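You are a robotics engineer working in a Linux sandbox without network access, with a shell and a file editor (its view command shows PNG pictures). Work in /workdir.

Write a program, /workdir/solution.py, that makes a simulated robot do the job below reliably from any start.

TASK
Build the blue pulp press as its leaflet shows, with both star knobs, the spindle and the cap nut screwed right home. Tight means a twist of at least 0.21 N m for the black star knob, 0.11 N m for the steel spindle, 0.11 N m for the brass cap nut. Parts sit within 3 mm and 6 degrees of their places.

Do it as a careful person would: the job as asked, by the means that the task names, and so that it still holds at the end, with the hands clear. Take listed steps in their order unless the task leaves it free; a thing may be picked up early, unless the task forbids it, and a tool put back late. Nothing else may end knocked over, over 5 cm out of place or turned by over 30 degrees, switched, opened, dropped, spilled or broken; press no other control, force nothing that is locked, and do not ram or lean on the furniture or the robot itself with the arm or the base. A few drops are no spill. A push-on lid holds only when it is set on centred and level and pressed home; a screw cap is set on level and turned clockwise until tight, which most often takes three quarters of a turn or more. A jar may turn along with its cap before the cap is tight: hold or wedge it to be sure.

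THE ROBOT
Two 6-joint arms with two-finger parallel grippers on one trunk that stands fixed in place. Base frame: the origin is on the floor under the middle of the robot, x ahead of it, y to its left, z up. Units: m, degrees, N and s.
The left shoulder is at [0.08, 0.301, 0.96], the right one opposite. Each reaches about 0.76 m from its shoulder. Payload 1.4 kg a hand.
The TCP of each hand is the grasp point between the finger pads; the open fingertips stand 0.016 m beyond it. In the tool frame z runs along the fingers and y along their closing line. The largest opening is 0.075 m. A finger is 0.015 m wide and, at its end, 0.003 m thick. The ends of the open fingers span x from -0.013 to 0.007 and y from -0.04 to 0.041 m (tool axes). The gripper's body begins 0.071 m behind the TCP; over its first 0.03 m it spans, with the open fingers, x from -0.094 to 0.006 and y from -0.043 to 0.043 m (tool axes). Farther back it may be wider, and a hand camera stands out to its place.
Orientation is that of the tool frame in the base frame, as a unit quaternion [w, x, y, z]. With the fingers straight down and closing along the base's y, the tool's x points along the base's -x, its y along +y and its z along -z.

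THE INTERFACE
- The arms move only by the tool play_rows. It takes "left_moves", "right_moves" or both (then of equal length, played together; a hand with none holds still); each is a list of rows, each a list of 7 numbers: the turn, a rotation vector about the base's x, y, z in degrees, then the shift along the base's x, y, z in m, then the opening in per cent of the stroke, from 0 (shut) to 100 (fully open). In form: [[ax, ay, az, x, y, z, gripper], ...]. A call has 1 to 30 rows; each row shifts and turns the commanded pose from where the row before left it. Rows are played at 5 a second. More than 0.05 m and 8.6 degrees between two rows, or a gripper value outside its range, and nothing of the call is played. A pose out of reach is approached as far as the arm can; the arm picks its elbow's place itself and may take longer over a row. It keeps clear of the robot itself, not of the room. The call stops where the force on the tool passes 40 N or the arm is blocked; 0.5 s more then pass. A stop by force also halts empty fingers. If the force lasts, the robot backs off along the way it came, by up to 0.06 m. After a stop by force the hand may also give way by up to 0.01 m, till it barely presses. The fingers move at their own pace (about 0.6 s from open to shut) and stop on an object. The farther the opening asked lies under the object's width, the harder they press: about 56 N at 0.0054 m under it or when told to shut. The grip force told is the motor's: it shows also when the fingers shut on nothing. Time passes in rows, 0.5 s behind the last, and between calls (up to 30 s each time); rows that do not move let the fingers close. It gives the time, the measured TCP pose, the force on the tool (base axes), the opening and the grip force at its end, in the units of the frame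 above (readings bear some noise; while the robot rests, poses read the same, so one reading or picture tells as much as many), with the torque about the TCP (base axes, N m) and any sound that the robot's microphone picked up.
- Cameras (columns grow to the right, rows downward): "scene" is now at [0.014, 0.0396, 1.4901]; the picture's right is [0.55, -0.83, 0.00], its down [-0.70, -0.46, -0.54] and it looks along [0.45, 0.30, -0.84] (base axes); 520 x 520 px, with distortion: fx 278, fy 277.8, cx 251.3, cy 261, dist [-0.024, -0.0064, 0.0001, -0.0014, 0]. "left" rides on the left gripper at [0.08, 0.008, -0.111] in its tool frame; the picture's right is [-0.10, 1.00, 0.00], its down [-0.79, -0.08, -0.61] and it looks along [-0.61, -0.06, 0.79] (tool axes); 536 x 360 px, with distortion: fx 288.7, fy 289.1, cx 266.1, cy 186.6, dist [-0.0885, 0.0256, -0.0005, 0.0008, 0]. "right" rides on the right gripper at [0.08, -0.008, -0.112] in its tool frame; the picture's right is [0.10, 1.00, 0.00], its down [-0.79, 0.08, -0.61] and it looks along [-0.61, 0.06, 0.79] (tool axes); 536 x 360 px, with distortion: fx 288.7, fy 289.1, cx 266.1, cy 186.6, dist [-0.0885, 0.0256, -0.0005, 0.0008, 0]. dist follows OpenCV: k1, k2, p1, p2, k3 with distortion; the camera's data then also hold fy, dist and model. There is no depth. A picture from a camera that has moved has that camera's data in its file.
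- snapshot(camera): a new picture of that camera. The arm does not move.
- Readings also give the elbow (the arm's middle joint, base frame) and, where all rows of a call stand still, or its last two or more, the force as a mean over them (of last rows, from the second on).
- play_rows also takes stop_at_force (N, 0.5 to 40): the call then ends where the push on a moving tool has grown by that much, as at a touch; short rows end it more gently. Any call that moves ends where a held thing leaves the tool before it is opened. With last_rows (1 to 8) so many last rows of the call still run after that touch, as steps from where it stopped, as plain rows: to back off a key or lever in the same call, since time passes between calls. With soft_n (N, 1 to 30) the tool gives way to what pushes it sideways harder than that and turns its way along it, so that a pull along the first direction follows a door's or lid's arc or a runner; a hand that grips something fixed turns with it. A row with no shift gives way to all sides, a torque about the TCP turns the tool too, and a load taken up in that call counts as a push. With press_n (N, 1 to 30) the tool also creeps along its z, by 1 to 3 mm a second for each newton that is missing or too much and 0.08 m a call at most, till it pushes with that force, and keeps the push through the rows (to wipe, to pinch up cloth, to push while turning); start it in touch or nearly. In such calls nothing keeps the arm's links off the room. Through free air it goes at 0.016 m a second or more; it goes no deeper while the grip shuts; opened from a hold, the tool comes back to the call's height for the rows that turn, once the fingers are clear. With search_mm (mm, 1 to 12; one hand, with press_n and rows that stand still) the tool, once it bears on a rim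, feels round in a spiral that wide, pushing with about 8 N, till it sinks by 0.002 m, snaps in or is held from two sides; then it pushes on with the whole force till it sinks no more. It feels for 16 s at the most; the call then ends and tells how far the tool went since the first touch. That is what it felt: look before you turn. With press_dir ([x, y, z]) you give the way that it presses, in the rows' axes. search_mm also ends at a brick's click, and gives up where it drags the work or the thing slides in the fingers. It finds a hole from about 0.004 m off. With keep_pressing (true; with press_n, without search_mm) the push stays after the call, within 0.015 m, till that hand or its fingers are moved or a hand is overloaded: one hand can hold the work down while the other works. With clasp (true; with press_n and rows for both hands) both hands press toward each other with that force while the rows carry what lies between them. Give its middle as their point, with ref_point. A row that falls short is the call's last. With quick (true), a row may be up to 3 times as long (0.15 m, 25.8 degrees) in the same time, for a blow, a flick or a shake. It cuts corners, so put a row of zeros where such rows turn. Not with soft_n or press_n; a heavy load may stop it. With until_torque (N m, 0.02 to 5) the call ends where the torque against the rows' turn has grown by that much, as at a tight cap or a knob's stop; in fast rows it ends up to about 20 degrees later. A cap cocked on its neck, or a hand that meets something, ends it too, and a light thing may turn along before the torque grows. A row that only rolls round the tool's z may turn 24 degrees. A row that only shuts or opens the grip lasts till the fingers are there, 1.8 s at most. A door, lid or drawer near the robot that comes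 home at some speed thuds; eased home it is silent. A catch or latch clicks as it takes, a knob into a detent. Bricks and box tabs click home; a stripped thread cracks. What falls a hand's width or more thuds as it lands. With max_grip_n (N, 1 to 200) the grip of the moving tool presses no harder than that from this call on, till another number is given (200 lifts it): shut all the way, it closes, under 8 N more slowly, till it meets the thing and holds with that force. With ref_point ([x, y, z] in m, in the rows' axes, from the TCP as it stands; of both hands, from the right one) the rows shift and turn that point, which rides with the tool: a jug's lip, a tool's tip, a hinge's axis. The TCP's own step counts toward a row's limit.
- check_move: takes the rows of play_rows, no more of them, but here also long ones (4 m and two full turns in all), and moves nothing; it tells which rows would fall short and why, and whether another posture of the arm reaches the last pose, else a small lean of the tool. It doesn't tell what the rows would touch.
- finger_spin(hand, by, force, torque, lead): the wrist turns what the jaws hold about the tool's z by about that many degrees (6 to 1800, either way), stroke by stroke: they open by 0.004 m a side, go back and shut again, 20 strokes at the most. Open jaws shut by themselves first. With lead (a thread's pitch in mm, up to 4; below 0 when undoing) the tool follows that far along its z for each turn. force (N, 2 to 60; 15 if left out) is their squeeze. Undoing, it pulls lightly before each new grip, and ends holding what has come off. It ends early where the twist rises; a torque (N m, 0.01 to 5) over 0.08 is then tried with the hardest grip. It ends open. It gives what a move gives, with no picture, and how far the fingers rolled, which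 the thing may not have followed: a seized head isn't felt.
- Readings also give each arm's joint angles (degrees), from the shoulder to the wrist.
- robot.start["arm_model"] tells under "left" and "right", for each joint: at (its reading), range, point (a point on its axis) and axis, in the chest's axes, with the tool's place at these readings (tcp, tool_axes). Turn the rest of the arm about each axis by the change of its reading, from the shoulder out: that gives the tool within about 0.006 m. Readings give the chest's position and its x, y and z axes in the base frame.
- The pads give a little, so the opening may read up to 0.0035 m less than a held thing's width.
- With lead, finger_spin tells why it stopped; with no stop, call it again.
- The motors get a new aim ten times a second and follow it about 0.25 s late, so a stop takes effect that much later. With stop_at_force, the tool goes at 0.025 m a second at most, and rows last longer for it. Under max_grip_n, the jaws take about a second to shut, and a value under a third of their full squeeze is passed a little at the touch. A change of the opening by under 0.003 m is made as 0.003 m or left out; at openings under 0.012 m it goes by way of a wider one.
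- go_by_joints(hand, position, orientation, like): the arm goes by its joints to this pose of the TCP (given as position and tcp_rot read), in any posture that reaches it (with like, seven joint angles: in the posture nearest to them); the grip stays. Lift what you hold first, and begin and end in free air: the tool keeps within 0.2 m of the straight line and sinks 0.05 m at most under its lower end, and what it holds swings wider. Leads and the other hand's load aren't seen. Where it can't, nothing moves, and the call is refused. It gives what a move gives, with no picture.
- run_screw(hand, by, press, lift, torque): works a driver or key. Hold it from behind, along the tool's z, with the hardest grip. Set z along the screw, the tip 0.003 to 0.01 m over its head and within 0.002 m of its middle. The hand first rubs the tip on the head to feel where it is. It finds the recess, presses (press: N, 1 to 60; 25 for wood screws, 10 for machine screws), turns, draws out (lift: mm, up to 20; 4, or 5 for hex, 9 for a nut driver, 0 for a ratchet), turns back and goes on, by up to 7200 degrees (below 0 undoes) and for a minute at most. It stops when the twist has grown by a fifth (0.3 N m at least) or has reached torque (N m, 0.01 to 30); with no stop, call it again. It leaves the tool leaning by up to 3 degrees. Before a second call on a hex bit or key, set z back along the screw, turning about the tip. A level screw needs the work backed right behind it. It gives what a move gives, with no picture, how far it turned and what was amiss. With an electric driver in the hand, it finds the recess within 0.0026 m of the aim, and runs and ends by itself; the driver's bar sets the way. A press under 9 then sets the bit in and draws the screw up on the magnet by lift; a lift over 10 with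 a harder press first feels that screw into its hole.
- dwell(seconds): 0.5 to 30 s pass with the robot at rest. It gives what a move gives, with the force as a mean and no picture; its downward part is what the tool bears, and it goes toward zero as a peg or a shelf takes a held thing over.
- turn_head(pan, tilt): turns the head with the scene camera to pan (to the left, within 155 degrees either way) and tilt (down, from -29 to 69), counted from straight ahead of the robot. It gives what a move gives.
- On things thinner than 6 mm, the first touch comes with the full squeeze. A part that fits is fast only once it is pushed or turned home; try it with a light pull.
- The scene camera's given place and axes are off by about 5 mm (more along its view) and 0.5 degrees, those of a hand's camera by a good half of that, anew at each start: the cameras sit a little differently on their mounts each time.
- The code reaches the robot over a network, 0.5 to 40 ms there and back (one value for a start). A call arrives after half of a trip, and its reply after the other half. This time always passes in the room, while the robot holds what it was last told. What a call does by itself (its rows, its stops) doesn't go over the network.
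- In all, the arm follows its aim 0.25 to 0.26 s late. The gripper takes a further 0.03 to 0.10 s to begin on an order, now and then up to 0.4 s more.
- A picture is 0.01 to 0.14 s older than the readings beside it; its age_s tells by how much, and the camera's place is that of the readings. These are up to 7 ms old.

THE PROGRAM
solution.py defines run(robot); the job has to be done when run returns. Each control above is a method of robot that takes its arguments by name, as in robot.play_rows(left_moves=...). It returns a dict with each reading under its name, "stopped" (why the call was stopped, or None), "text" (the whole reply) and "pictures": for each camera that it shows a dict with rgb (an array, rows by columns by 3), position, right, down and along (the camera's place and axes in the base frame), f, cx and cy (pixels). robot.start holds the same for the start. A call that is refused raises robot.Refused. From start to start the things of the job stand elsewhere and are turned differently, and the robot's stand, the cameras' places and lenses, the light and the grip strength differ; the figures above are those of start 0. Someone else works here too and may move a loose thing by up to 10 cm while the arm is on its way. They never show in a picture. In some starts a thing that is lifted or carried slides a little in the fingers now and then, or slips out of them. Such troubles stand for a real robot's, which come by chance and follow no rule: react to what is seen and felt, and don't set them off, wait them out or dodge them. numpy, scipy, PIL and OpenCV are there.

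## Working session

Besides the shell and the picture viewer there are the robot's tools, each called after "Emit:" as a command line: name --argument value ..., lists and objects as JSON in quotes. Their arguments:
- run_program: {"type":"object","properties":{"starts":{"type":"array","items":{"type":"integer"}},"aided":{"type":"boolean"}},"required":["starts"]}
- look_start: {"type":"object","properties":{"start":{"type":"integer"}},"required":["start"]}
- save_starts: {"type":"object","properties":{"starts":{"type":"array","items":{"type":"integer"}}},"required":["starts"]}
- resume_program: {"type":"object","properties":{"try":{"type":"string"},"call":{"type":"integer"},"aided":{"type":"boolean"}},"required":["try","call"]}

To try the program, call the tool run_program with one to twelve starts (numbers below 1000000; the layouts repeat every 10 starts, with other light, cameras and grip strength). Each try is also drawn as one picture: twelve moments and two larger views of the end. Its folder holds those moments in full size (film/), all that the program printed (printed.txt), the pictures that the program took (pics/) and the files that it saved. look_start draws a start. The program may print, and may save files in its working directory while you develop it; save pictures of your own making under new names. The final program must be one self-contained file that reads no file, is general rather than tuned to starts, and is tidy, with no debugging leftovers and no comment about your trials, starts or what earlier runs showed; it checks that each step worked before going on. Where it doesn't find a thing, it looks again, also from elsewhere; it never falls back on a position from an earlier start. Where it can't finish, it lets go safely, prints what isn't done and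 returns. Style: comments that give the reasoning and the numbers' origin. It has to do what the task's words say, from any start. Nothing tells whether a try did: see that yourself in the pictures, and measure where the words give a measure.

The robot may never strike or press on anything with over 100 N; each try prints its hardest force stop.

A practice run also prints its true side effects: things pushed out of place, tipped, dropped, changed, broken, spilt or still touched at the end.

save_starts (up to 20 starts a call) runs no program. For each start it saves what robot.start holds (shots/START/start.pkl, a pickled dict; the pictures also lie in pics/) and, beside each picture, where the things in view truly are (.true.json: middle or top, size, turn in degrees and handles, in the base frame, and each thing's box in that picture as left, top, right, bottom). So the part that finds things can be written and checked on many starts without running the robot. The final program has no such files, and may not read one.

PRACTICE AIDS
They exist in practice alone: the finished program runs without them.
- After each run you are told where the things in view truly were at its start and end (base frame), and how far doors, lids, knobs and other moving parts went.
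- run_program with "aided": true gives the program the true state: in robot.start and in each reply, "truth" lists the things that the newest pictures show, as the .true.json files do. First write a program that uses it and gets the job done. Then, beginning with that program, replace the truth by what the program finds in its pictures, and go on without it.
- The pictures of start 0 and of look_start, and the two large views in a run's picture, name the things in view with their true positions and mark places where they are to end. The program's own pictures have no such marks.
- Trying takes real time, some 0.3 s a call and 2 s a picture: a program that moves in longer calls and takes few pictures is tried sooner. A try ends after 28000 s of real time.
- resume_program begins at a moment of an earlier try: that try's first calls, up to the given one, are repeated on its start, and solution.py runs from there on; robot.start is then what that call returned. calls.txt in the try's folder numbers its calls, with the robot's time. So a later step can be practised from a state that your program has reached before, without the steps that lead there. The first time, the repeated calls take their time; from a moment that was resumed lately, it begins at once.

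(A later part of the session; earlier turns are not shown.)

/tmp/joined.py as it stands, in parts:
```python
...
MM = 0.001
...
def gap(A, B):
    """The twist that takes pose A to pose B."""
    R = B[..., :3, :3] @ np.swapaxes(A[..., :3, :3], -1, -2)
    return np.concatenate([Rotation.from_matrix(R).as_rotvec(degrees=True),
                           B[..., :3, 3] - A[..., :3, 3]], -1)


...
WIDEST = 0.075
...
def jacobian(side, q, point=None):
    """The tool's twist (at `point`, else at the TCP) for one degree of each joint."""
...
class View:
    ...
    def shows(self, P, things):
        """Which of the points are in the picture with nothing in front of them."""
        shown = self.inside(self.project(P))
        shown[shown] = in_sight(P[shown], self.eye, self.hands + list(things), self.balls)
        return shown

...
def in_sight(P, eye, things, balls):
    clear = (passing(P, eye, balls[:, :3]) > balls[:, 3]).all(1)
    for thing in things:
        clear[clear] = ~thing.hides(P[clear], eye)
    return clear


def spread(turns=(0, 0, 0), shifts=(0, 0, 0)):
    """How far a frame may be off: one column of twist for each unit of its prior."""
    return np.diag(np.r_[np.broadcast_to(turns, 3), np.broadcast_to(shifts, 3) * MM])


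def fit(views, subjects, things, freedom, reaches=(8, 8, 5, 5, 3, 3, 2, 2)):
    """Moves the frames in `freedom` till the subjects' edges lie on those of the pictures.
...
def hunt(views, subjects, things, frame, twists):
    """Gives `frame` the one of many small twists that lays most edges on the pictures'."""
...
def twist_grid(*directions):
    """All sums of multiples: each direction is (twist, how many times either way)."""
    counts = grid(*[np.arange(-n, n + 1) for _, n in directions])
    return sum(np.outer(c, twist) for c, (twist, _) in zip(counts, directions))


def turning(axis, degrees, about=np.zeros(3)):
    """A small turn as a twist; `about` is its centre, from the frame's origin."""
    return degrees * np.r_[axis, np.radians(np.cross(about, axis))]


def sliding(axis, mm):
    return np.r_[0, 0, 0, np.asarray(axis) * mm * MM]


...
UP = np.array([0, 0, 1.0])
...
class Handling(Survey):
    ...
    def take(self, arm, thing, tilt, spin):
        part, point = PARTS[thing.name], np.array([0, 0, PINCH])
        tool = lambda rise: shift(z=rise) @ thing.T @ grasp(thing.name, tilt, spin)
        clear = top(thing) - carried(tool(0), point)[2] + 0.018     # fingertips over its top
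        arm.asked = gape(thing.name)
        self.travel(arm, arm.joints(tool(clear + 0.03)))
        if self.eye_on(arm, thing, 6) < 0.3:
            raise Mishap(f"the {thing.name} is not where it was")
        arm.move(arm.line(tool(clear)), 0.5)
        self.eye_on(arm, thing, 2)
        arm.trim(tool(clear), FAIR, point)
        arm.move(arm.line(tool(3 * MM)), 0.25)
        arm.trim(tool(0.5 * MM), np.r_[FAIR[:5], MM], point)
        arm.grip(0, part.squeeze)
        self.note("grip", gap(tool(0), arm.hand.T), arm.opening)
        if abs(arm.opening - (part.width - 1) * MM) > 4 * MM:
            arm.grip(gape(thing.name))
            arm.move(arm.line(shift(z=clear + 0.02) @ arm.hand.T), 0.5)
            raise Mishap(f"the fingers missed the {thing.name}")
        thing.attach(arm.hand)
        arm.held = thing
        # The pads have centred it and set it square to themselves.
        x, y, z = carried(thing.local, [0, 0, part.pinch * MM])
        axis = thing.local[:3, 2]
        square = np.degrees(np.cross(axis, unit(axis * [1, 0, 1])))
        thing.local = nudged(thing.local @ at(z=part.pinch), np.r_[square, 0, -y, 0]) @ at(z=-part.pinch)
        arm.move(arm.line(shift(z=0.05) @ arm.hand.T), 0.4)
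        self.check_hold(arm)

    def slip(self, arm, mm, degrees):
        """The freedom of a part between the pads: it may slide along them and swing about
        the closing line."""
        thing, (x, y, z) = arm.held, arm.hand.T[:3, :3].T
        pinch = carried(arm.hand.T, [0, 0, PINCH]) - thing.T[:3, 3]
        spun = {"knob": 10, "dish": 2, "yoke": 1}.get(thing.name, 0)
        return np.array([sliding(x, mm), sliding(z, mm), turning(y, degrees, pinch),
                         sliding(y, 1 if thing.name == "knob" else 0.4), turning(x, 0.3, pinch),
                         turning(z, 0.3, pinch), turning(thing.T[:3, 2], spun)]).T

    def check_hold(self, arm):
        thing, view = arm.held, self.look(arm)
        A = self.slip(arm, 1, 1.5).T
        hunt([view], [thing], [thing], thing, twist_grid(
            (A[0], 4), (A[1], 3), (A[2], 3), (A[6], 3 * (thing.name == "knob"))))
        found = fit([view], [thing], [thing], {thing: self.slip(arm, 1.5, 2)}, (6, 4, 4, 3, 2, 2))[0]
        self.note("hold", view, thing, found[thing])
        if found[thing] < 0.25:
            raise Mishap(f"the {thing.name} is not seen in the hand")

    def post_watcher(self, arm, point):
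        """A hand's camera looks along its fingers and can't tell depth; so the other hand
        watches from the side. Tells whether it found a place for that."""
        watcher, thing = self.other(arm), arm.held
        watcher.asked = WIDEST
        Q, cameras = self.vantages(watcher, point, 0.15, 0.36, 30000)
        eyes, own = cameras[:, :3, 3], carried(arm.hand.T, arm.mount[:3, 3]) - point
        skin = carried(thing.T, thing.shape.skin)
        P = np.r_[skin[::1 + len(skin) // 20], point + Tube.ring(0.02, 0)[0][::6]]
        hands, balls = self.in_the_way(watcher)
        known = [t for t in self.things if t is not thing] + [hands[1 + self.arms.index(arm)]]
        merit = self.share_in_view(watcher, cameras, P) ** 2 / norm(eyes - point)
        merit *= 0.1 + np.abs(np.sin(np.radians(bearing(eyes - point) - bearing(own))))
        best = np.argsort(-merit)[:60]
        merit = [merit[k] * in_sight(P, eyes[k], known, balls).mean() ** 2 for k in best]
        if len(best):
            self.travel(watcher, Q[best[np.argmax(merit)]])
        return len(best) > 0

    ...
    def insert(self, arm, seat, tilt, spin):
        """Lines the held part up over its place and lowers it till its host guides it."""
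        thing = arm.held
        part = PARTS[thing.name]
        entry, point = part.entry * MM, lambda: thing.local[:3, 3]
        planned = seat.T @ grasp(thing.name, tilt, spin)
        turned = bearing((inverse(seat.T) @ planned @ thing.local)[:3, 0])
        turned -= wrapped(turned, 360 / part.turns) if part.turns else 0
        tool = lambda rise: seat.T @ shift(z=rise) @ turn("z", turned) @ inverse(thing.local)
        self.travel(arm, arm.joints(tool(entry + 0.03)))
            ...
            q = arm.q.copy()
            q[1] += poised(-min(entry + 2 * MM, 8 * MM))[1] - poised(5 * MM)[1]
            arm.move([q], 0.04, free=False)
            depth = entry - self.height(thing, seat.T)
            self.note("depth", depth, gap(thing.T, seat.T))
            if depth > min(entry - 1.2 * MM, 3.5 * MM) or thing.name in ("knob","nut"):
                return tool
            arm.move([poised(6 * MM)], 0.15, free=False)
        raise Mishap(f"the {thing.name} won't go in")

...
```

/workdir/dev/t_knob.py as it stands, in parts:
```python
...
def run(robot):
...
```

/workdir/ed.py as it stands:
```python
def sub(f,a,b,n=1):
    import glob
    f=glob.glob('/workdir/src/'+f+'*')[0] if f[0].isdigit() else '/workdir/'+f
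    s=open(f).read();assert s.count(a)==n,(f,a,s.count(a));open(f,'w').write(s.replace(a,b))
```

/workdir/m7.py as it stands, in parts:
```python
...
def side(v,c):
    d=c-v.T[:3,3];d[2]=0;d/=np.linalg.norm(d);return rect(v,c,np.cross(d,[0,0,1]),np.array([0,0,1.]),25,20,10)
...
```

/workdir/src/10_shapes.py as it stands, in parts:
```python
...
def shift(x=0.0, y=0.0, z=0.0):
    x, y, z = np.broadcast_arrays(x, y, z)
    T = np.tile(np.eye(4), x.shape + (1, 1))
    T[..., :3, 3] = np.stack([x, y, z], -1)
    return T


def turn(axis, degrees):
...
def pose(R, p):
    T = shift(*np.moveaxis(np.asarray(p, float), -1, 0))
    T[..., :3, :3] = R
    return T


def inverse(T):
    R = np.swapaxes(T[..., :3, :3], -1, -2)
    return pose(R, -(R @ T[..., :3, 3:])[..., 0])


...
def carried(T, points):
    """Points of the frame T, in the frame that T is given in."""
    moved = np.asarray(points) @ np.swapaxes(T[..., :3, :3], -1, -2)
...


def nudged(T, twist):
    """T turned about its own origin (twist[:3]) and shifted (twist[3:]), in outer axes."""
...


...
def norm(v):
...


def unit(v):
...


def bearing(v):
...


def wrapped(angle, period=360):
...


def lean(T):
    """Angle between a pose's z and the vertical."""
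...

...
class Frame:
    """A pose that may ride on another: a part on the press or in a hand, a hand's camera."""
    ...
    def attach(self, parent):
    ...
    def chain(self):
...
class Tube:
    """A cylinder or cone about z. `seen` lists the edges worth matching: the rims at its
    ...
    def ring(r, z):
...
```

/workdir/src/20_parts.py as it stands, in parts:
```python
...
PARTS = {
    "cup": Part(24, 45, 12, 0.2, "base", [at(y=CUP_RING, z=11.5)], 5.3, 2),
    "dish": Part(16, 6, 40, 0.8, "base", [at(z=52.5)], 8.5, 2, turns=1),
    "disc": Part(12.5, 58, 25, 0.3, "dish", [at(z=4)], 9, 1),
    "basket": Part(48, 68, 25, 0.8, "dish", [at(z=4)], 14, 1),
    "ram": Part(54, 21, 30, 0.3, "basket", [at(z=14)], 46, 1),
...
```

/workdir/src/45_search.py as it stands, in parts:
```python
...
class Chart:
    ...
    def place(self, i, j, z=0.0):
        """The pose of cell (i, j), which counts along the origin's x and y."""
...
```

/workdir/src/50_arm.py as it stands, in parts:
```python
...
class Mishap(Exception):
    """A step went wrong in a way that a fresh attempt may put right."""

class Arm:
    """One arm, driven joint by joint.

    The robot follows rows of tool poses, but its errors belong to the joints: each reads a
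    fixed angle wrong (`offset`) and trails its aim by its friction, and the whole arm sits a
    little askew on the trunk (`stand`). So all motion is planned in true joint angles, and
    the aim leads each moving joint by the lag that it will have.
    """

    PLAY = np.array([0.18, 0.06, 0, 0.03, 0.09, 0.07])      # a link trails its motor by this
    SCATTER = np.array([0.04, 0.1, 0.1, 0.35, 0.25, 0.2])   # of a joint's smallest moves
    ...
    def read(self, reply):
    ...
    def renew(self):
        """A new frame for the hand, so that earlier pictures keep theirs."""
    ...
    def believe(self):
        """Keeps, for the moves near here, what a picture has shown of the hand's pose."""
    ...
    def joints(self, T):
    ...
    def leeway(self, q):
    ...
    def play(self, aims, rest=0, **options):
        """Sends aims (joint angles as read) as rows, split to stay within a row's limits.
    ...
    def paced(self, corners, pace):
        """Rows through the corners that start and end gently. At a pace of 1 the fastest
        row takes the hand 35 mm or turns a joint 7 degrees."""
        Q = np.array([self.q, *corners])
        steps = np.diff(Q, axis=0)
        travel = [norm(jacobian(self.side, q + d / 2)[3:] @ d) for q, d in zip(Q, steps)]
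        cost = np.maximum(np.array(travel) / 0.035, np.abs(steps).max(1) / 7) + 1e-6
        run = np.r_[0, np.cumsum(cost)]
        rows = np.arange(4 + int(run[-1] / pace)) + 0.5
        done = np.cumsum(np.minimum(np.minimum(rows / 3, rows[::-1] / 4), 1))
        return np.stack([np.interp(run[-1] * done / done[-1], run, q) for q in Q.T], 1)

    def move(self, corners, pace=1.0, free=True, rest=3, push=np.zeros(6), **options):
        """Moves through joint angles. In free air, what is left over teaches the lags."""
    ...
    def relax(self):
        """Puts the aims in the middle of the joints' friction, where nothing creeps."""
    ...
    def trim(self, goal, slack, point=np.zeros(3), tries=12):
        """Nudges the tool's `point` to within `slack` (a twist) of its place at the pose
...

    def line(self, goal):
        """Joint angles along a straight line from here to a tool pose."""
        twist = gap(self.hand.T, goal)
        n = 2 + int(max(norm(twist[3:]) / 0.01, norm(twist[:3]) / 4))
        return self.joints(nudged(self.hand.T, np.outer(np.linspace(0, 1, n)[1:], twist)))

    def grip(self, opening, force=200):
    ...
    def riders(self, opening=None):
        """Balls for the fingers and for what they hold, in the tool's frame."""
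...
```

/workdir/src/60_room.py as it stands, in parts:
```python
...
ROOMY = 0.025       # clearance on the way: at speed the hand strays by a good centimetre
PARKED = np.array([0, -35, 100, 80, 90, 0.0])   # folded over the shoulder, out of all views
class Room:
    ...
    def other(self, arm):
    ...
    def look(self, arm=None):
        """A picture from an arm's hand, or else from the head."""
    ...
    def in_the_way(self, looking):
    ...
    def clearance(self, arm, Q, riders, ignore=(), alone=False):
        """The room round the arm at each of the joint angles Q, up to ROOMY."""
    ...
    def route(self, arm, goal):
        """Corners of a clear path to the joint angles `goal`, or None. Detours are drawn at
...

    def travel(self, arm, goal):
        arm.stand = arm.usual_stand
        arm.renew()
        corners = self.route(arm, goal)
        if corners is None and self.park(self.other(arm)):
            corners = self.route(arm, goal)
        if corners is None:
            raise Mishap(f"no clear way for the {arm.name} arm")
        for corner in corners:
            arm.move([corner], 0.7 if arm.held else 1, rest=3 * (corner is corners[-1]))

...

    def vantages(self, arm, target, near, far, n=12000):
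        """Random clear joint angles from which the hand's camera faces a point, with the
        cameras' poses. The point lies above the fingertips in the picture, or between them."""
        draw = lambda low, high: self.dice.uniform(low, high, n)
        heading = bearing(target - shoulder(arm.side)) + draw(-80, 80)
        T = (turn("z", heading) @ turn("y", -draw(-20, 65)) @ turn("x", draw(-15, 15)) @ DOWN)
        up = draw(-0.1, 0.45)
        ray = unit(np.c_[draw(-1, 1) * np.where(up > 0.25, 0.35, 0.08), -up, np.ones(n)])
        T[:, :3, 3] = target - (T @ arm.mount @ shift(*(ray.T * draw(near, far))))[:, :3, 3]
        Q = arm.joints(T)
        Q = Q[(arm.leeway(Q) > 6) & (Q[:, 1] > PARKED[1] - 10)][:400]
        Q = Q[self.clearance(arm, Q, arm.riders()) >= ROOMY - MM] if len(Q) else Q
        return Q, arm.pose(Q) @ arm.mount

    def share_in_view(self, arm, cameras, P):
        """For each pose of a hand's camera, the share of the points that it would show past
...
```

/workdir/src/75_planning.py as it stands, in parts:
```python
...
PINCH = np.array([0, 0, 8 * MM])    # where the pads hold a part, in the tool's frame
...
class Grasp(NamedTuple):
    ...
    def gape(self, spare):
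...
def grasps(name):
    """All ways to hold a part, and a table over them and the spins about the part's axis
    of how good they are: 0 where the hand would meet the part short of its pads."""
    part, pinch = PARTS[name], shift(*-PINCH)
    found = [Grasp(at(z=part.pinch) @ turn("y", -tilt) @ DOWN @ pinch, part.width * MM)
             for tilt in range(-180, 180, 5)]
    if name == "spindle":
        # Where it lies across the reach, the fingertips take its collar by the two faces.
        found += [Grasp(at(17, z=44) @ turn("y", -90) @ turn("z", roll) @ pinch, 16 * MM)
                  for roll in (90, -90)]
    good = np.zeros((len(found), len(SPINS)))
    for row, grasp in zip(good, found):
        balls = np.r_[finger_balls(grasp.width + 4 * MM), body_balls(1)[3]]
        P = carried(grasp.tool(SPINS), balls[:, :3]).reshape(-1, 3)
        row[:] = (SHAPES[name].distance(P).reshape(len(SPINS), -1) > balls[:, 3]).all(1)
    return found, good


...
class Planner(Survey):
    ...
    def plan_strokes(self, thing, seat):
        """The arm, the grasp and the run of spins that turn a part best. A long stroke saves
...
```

```bash
cd /workdir && sed -i 's/Grasp(at(17, z=44)/Grasp(at(16, z=44)/' src/75_planning.py && cat > src/80_handling.py <<'E'


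# ------------------------------------------------------------------- taking and setting down

FAIR = np.array([2.5, 2.5, 3, 1.2 * MM, 1.2 * MM, 3 * MM])      # near enough for open fingers


def top(thing):
    return carried(thing.T, thing.shape.skin)[:, 2].max()


def height(thing, seat):
    return carried(inverse(seat.T), thing.T[:3, 3])[2]


def slack(part):
    """How well a part is lined up before it goes in. The yoke's eyes are 75 mm from its
    middle, so that 0.4 degrees of turn use up half of their play."""
    twist = {0: 8, 1: 2, 2: 0.4}[part.turns]
    return np.array([2, 2, twist, 0.45 * part.play * MM, 0.45 * part.play * MM, 2.5 * MM])


class Handling(Planner):

    def press(self):
        return [t for t in self.things if self.base in t.chain()]

    def eye_on(self, arm, thing, reach):
        """Finds, in a new picture, where a thing and its neighbours are from the hand.
        Returns the share of the thing's edges that it shows."""
        view = self.look(arm)
        others = [t for t in self.things if t is not thing and t.name not in ("leaflet", "spindle")
                  and norm(t.T[:3, 3] - thing.T[:3, 3]) < 0.2 + t.shape.radius]
        hunt([view], self.press() if thing.parent else [thing], self.things, arm.hand,
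             twist_grid(*[(sliding(axis, 1.5), reach) for axis in view.camera.T[:3, :2].T]))
        freedom = {t: spread((0, 0, 1), (2, 2, 0)) for t in others if t not in self.press()}
        freedom[arm.hand] = spread(0.4, 3)
        freedom[thing] = spread((0, 0, 5), (0.5, 0.5, 2) if thing.parent else (3, 3, 0))
        if thing.name == "knob":
            hunt([view], [thing], self.things, thing, twist_grid((turning(thing.T[:3, 2], 6), 6)))
        found = fit([view], [thing] + others, self.things, freedom, (6, 6, 4, 4, 3, 2, 2))[0]
        arm.believe()
        self.note("eye", view, others + [thing], found[thing])
        return found[thing]

    def surround(self, arm, thing, grasp, spin, spare):
        """Brings the open fingers down round a thing, along the plane of their pads."""
        def tool(rise):
            T = thing.T @ grasp.tool(spin)
            up = UP - T[2, 1] * T[:3, 1]
            return shift(*(rise * up / up[2])) @ T

        clear = max(top(thing) - carried(tool(0), PINCH)[2] + 0.018, 0.02)   # tips over its top
        arm.asked = grasp.gape(spare)
        self.travel(arm, arm.joints(tool(min(clear + 0.03, 0.07))))
        if self.eye_on(arm, thing, 6) < 0.3:
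            raise Lost(thing, f"the {thing.name} is not where it was")
        arm.move(arm.line(tool(clear)), 0.5)
        if self.eye_on(arm, thing, 2) < 0.3:
            raise Lost(thing, f"the {thing.name} is not where it was")
        arm.trim(tool(clear), FAIR * [1, 1, 1, 1.5, 1.5, 2], PINCH, 5)
        arm.move(arm.line(tool(2 * MM)), 0.25)
        arm.trim(tool(0.5 * MM), np.r_[FAIR[:5], 1.2 * MM], PINCH, 6)

    def take(self, thing, carry):
        arm, grasp = carry.arm, carry.grasp
        self.surround(arm, thing, grasp, carry.spin, 0.018)
        arm.grip(0, PARTS[thing.name].squeeze)
        self.note("grip", gap(thing.T @ grasp.tool(carry.spin), arm.hand.T), arm.opening)
        if abs(arm.opening - (grasp.width - MM)) > 4 * MM:
            raise Lost(thing, f"the fingers missed the {thing.name}")
        thing.attach(arm.hand)
        arm.held = thing
        # The pads have centred it and set it square to themselves.
        planned, y = inverse(grasp.tool(carry.spin)), np.array([0, 1, 0])
        pivot = shift(*carried(inverse(planned), PINCH))
        off, axis = gap(planned @ pivot, thing.local @ pivot), planned[:3, 2] * (1 - y)
        off = np.r_[off[:3] * y + (off[:3] @ axis) * axis, off[3:] * (1 - y)]
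        thing.local = nudged(planned @ pivot, off) @ inverse(pivot)
        arm.move(arm.line(shift(z=0.05) @ arm.hand.T), 0.4)
        self.check_hold(arm)

    def slip(self, arm, mm, degrees):
        """The freedom of a part between the pads: it may slide along them and swing about
        the closing line."""
        thing, (x, y, z) = arm.held, arm.hand.T[:3, :3].T
        pinch = carried(arm.hand.T, PINCH) - thing.T[:3, 3]
        spun = {"knob": 10, "dish": 2, "yoke": 1}.get(thing.name, 0)
        return np.array([sliding(x, mm), sliding(z, mm), turning(y, degrees, pinch),
                         sliding(y, 1 if thing.name == "knob" else 0.4), turning(x, 0.3, pinch),
                         turning(z, 0.3, pinch), turning(thing.T[:3, 2], spun)]).T

    def check_hold(self, arm):
        """Measures how the part lies in the fingers."""
        thing, view = arm.held, self.look(arm)
        A = self.slip(arm, 1, 1.5).T
        hunt([view], [thing], [thing], thing, twist_grid(
            (A[0], 4), (A[1], 3), (A[2], 3), (A[6], 3 * (thing.name == "knob"))))
        found = fit([view], [thing], [thing], {thing: self.slip(arm, 1.5, 2)}, (6, 4, 4, 3, 2, 2))[0]
        self.note("hold", view, thing, found[thing])
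        if found[thing] < 0.25:
            raise Mishap(f"the {thing.name} is not seen in the hand")

    def post_watcher(self, arm, point):
        """A hand's camera looks along its fingers and can't tell depth; so the other hand
        watches from the side. Returns the arms that have a view."""
        watcher, thing = self.other(arm), arm.held
        watcher.asked = WIDEST
        Q, cameras = self.vantages(watcher, point, 0.15, 0.36, 30000)
        eyes, own = cameras[:, :3, 3], carried(arm.hand.T, arm.mount[:3, 3]) - point
        skin = carried(thing.T, thing.shape.skin)
        P = np.r_[skin[::1 + len(skin) // 20], point + Tube.ring(0.02, 0)[0][::6]]
        hands, balls = self.in_the_way(watcher)
        known = [t for t in self.things if t is not thing] + [hands[1 + self.arms.index(arm)]]
        merit = self.share_in_view(watcher, cameras, P) ** 2 / norm(eyes - point)
        merit *= 0.1 + np.abs(np.sin(np.radians(bearing(eyes - point) - bearing(own))))
        best = np.argsort(-merit)[:60]
        merit = [merit[k] * in_sight(P, eyes[k], known, balls).mean() ** 2 for k in best]
        for k in best[np.argsort(merit)[::-1][:3]]:
            if self.travel(watcher, Q[k], insist=False):
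                return [arm, watcher]
        return [arm]

    def sight_press(self, arms, thing, freedom, reach):
        """Fits the hands and one part against the press, in new pictures. Returns the shares
        of the edges found of the press and of that part."""
        views = [self.look(arm) for arm in arms]
        press = [t for t in self.press() if t is not thing]
        for view in views if reach else ():
            hunt([view], press, self.things, view.camera.parent, twist_grid(
                *[(sliding(axis, 1.2), reach) for axis in view.camera.T[:3, :2].T]))
        free = {arm.hand: spread(0.4, 3) if reach else spread(0.2, 1.5) for arm in arms}
        free.update({t: spread((0, 0, 0.3), (0.3, 0.3, 0.3)) for t in press if t is not self.base})
        found, in_view, _ = fit(views, press + [thing], self.things, {**free, thing: freedom},
                                (6, 6, 4, 4, 3, 3, 2, 2))
        for arm in arms:
            arm.believe()
        of_press = np.average([found[t] for t in press], weights=[in_view[t] for t in press])
        self.note("sight", views, press + [thing], (of_press, found[thing]))
        return of_press, found[thing]

    def sight_hold(self, arms, reach=0):
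        thing = arms[0].held
        of_press, of_part = self.sight_press(arms, thing, self.slip(arms[0], 1.5, 2), reach)
        if of_press < 0.35:
            raise Lost(self.base, "the press is not where it was")
        if of_part < 0.35:
            self.check_hold(arms[0])

    def placing(self, carry, place):
        """The tool's pose that has the held part so high over a place, as it now lies in the
        fingers."""
        thing, turns = carry.arm.held, PARTS[carry.arm.held.name].turns
        turned = bearing((carry.grasp.tool(carry.spin_there) @ thing.local)[:3, 0])
        turned -= wrapped(turned, 360 / turns) if turns else 0
        return lambda rise: shift(z=rise) @ place.T @ turn("z", turned) @ inverse(thing.local)

    def set_down(self, carry):
        """Puts the held part on the table, aiming 5 mm under it to be sure of the touch."""
        arm, tool = carry.arm, self.placing(carry, Frame(carry.stop))
        self.travel(arm, arm.joints(tool(0.04)))
        arm.move(arm.line(tool(0.008)), 0.3)
        arm.trim(tool(0.008), FAIR * [1, 1, 3, 3, 3, 1], PINCH, 4)
        arm.sink(0.013, PINCH)
        thing = self.release(arm, None, 0.04)
        thing.T = carry.stop @ turn("z", bearing((inverse(carry.stop) @ thing.T)[:3, 0]))

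    def enter(self, arms, tool, seat):
        """Lines the held part up over its place and lowers it till its host guides it."""
        arm, thing = arms[0], arms[0].held
        part, hover = PARTS[thing.name], 4 * MM
        entry, free = part.entry * MM, (part.entry - part.thread) * MM
        aside = np.zeros(3)
        for _ in range(7):
            def poised():
                q = arm.joints(shift(*aside) @ tool(entry))
                return arm.pose(arm.sunk(q, -hover, thing.local[:3, 3]))

            for _ in range(3):
                if norm(gap(arm.hand.T, poised())[3:]) > 4 * MM:
                    arm.move([arm.joints(poised())], 0.15)
                left = arm.trim(poised(), slack(part), thing.local[:3, 3])
                self.sight_hold(arms)
                miss = gap(thing.T, poised() @ thing.local)
                self.note("miss", miss, left)
                if np.abs(miss / slack(part)).max() < 1.4:
                    break
            over = height(thing, seat) - entry
            arm.sink(over + min(free + MM, 7 * MM), thing.local[:3, 3])
            depth = entry - height(thing, seat)
            self.note("depth", depth, gap(thing.T, seat.T))
            if depth > min(free - 1.5 * MM, 3.5 * MM):
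                return
            arm.move([arm.sunk(arm.q, -hover - depth - 2 * MM, thing.local[:3, 3])], 0.15, free=False)
            # Should the pictures mislead, the next try is a little to one side.
            aside = np.r_[unit(self.dice.normal(size=2)), 0] * 0.6 * part.play * MM
        raise Mishap(f"the {thing.name} won't go in")

    def insert(self, carry, seat):
        arm, thing = carry.arm, carry.arm.held
        part, tool = PARTS[thing.name], self.placing(carry, seat)
        entry, rest = part.entry * MM, part.thread * MM
        self.travel(arm, arm.joints(tool(entry + 0.03)))
        arm.move(arm.line(tool(entry + 0.014)), 0.3)
        arms = self.post_watcher(arm, carried(seat.T, [0, 0, entry]))
        self.sight_hold(arms, 6)
        self.enter(arms, tool, seat)
        if height(thing, seat) > rest + 4 * MM:
            arm.move(arm.line(tool(rest + 2 * MM)), 0.2, free=False)
        # Its guide leaves it some play, and the plays of a stack add up: so centre it.
        centred = tool(height(thing, seat))
        arm.trim(centred, FAIR * [1, 1, 1, 0.7, 0.7, 1], thing.local[:3, 3], 4)
        arm.sink(max(height(thing, seat) - rest, 0) + 2 * MM, thing.local[:3, 3])
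        self.note("seat", gap(thing.T, seat.T))
        self.release(arm, self.base, np.clip(entry + 0.03, 0.04, 0.07))
        self.check_seat(arms, thing, seat, rest)

    def check_seat(self, arms, thing, seat, rise):
        """Makes sure that a part sits `rise` over its seat, with a margin on what the task allows."""
        spin = bearing((inverse(seat.T) @ thing.T)[:3, 0])
        thing.T = seat.T @ shift(z=rise) @ turn("z", spin)
        found = self.sight_press(arms, thing, spread((1.5, 1.5, 3), (1.5, 1.5, 2)), 2)[1]
        off, turns = gap(seat.T @ shift(z=rise), thing.T), PARTS[thing.name].turns
        spin = bearing((inverse(seat.T) @ thing.T)[:3, 0])
        self.note("set", thing.name, off[3:] * 1e3, lean(thing.T), spin, found)
        if found < 0.3:
            raise Lost(thing, f"the {thing.name} is not seen in its place")
        if (norm(off[3:5]) > 2.3 * MM or abs(off[5]) > (2 + 3 * (rise > 0)) * MM or lean(thing.T) > 4
                or turns and abs(wrapped(spin, 360 / turns)) > 4.5):
            raise Mishap(f"the {thing.name} sits askew")
        thing.T = seat.T @ shift(*inverse(seat.T)[:3, :3] @ off[3:] * [1, 1, rise > 0]) @ shift(z=rise) @ turn("z", spin)

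    def release(self, arm, parent, rise):
        thing = arm.held
        arm.relax()
        arm.grip(arm.opening + 0.01)
        arm.held = None
        thing.attach(parent)
        arm.move(arm.line(shift(z=rise) @ arm.hand.T), 0.3)
        return thing

    def note(self, *what):
        pass
E
cat > src/85_screwing.py <<'E'


# ------------------------------------------------------------------------------ screwing
# The tilted hand swings round the part's axis, lets go, swings back and grips again.

class Screwing(Handling):

    def screw(self, thing, seat):
        part = PARTS[thing.name]
        arm, grasp, spins = self.plan_strokes(thing, seat)
        self.park(self.other(arm))
        facing = lambda: bearing((inverse(seat.T) @ thing.T)[:3, 0])
        self.surround(arm, thing, grasp, spins[0] - facing(), 0.014)
        arc, bias = spins[0] - spins[-1], np.zeros(6)
        drop = part.pitch * MM * arc / 360

        def path(start, end):
            axis = pose(seat.T[:3, :3], thing.T[:3, 3])
            return arm.joints(axis @ shift(z=np.linspace(start, end, len(spins))) @ grasp.tool(spins))

        for stroke in range(int((part.thread / part.pitch + 3) * 360 / arc)):
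            arm.grip(0, 15)
            Q = path(0, -drop)
            stopped = arm.move(Q, 1.2, False, 0, np.array([0, 0, 0, 0, 0, -2.0]), until_torque=0.15)
            self.note("stroke", stroke, stopped, gap(arm.hand.T, arm.pose(Q[-1])), arm.opening, height(thing, seat))
            if stopped:
                return arm, grasp, spins, path
            thing.T = thing.T @ shift(z=-drop) @ turn("z", -arc)
            arm.grip(grasp.gape(0.014))
            Q = path(0, 0)[::-1]
            arm.move(Q + np.outer(np.linspace(0, 1, len(Q)), bias), 1.2, False, 1)
            bias += 0.5 * (Q[-1] - arm.q).clip(-1, 1)
            self.note("back", gap(arm.hand.T, arm.pose(Q[-1])))
            if stroke % 3 == 0:
                self.eye_on(arm, thing, 1)
                Q = path(0, 0)[::-1]
            if np.abs(gap(arm.hand.T, arm.pose(Q[-1])) / FAIR).max() > 2.2:
                arm.trim(arm.pose(Q[-1]), FAIR * [1, 1, 2, 1.6, 1.6, 0.6], PINCH, 4)
        return arm, grasp, spins, path
E
cat > e.py <<'E'
from ed import sub
sub('50','''

class Arm:''','''

class Lost(Mishap):
    """A thing has to be looked for before the next attempt."""

    def __init__(self, thing, why):
        super().__init__(why)
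        self.thing = thing


class Arm:''')
sub('50','''    def line(self, goal):''','''    def sunk(self, q, depth, point):
        """The angles q with the shoulder moved so far that the tool's `point` is lower."""
        rate = jacobian(self.side, q, carried(self.pose(q), point))[5, 1]
        return q - [0, depth / rate, 0, 0, 0, 0]

    def sink(self, depth, point):
        """The last millimetres down are left to the shoulder, while friction holds the other
        joints: that way nothing jumps aside."""
        self.move([self.sunk(self.q, depth, point)], 0.05, free=False)

    def line(self, goal):''')
sub('50','''        cost = np.maximum(np.array(travel) / 0.035, np.abs(steps).max(1) / 7) + 1e-6
''','''        cost = np.maximum(np.array(travel) / 0.035, np.abs(steps).max(1) / 7) / pace + 1e-6
''')
sub('50',"int(run[-1] / pace)","int(run[-1])")
s=open('/workdir/src/60_room.py').read()
a=s.index("    def travel(");b=s.index("    def vantages(")
s=s[:a]+'''    def travel(self, arm, goal, insist=True):
        """Goes to the joint angles `goal`, the slower the less room there is. Tells whether
        there was a way."""
        arm.stand = arm.usual_stand
        arm.renew()
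        corners = arm.leeway(goal) > 0 and self.route(arm, goal)
        if not corners and insist and self.park(self.other(arm)):
            corners = self.route(arm, goal)
        if not corners and insist:
            raise Mishap(f"no clear way for the {arm.name} arm")
        for corner in corners or ():
            Q = np.linspace(arm.q, corner, 13)[1:]
            pace = np.clip(self.clearance(arm, Q, arm.riders()) / ROOMY, 0.3, 0.7 if arm.held else 1)
            last = corner is corners[-1] and goal is not PARKED
            arm.move(Q, pace, free=last, rest=3 * last)
        return bool(corners)

    def park(self, arm):
        """Folds an arm away; tells whether it moved."""
        return np.abs(arm.q - PARKED).max() > 5 and self.travel(arm, PARKED, insist=False)

'''+s[b:]
open('/workdir/src/60_room.py','w').write(s)
E
python3 e.py; python3 - <<'E'
from off import *
for n in PARTS:
    f,g=grasps(n);print(n,''.join('#' if r.all() else '+' if r.any() else '.' for r in g))
print(leeway(PARKED))
E
```

```text
cup ########################################################################
dish ...............................####################.....................
disc ########################################################################
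basket ########################################################################
ram ................##################################################......
pillar ########################################################################
yoke +++++++++++++++..........++++++++++++++++++++++++++++..........+++++++++
knob ########################################################################
spindle ##########################################################################
wheel ...####...................###############################...............
nut ########################################################################
8.0
```

```bash
cd /workdir && ls && wc -l src/*.py dev/*.py
```

```text
F.pkl
G.pkl
build.py
c1.py
c2.py
c3.py
c4.py
c5.py
cams.pkl
cams2.pkl
d1.py
d2.py
d3.py
d4.py
d5.py
d6.py
d7.py
d8.py
d9.py
dev
e.py
ed.py
exp
kin.py
lay.py
lay2.py
m1.py
m2.py
m3.py
m4.py
m5.py
m6.py
m7.py
off.py
old
p1.py
p2.py
p3.py
pics
plot.py
resume.txt
runs
s1.py
s2.py
s3.py
sh.py
sheet.py
shots
solution.py
src
start0
util.py
v.py
   342 src/10_shapes.py
    88 src/20_parts.py
   140 src/30_kinematics.py
   173 src/40_vision.py
   158 src/45_search.py
   210 src/50_arm.py
   157 src/60_room.py
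   218 src/70_survey.py
   149 src/75_planning.py
   243 src/80_handling.py
    39 src/85_screwing.py
    88 dev/log.py
    26 dev/t_go.py
    41 dev/t_knob.py
    26 dev/t_settle.py
    19 dev/t_survey.py
  2117 total
```

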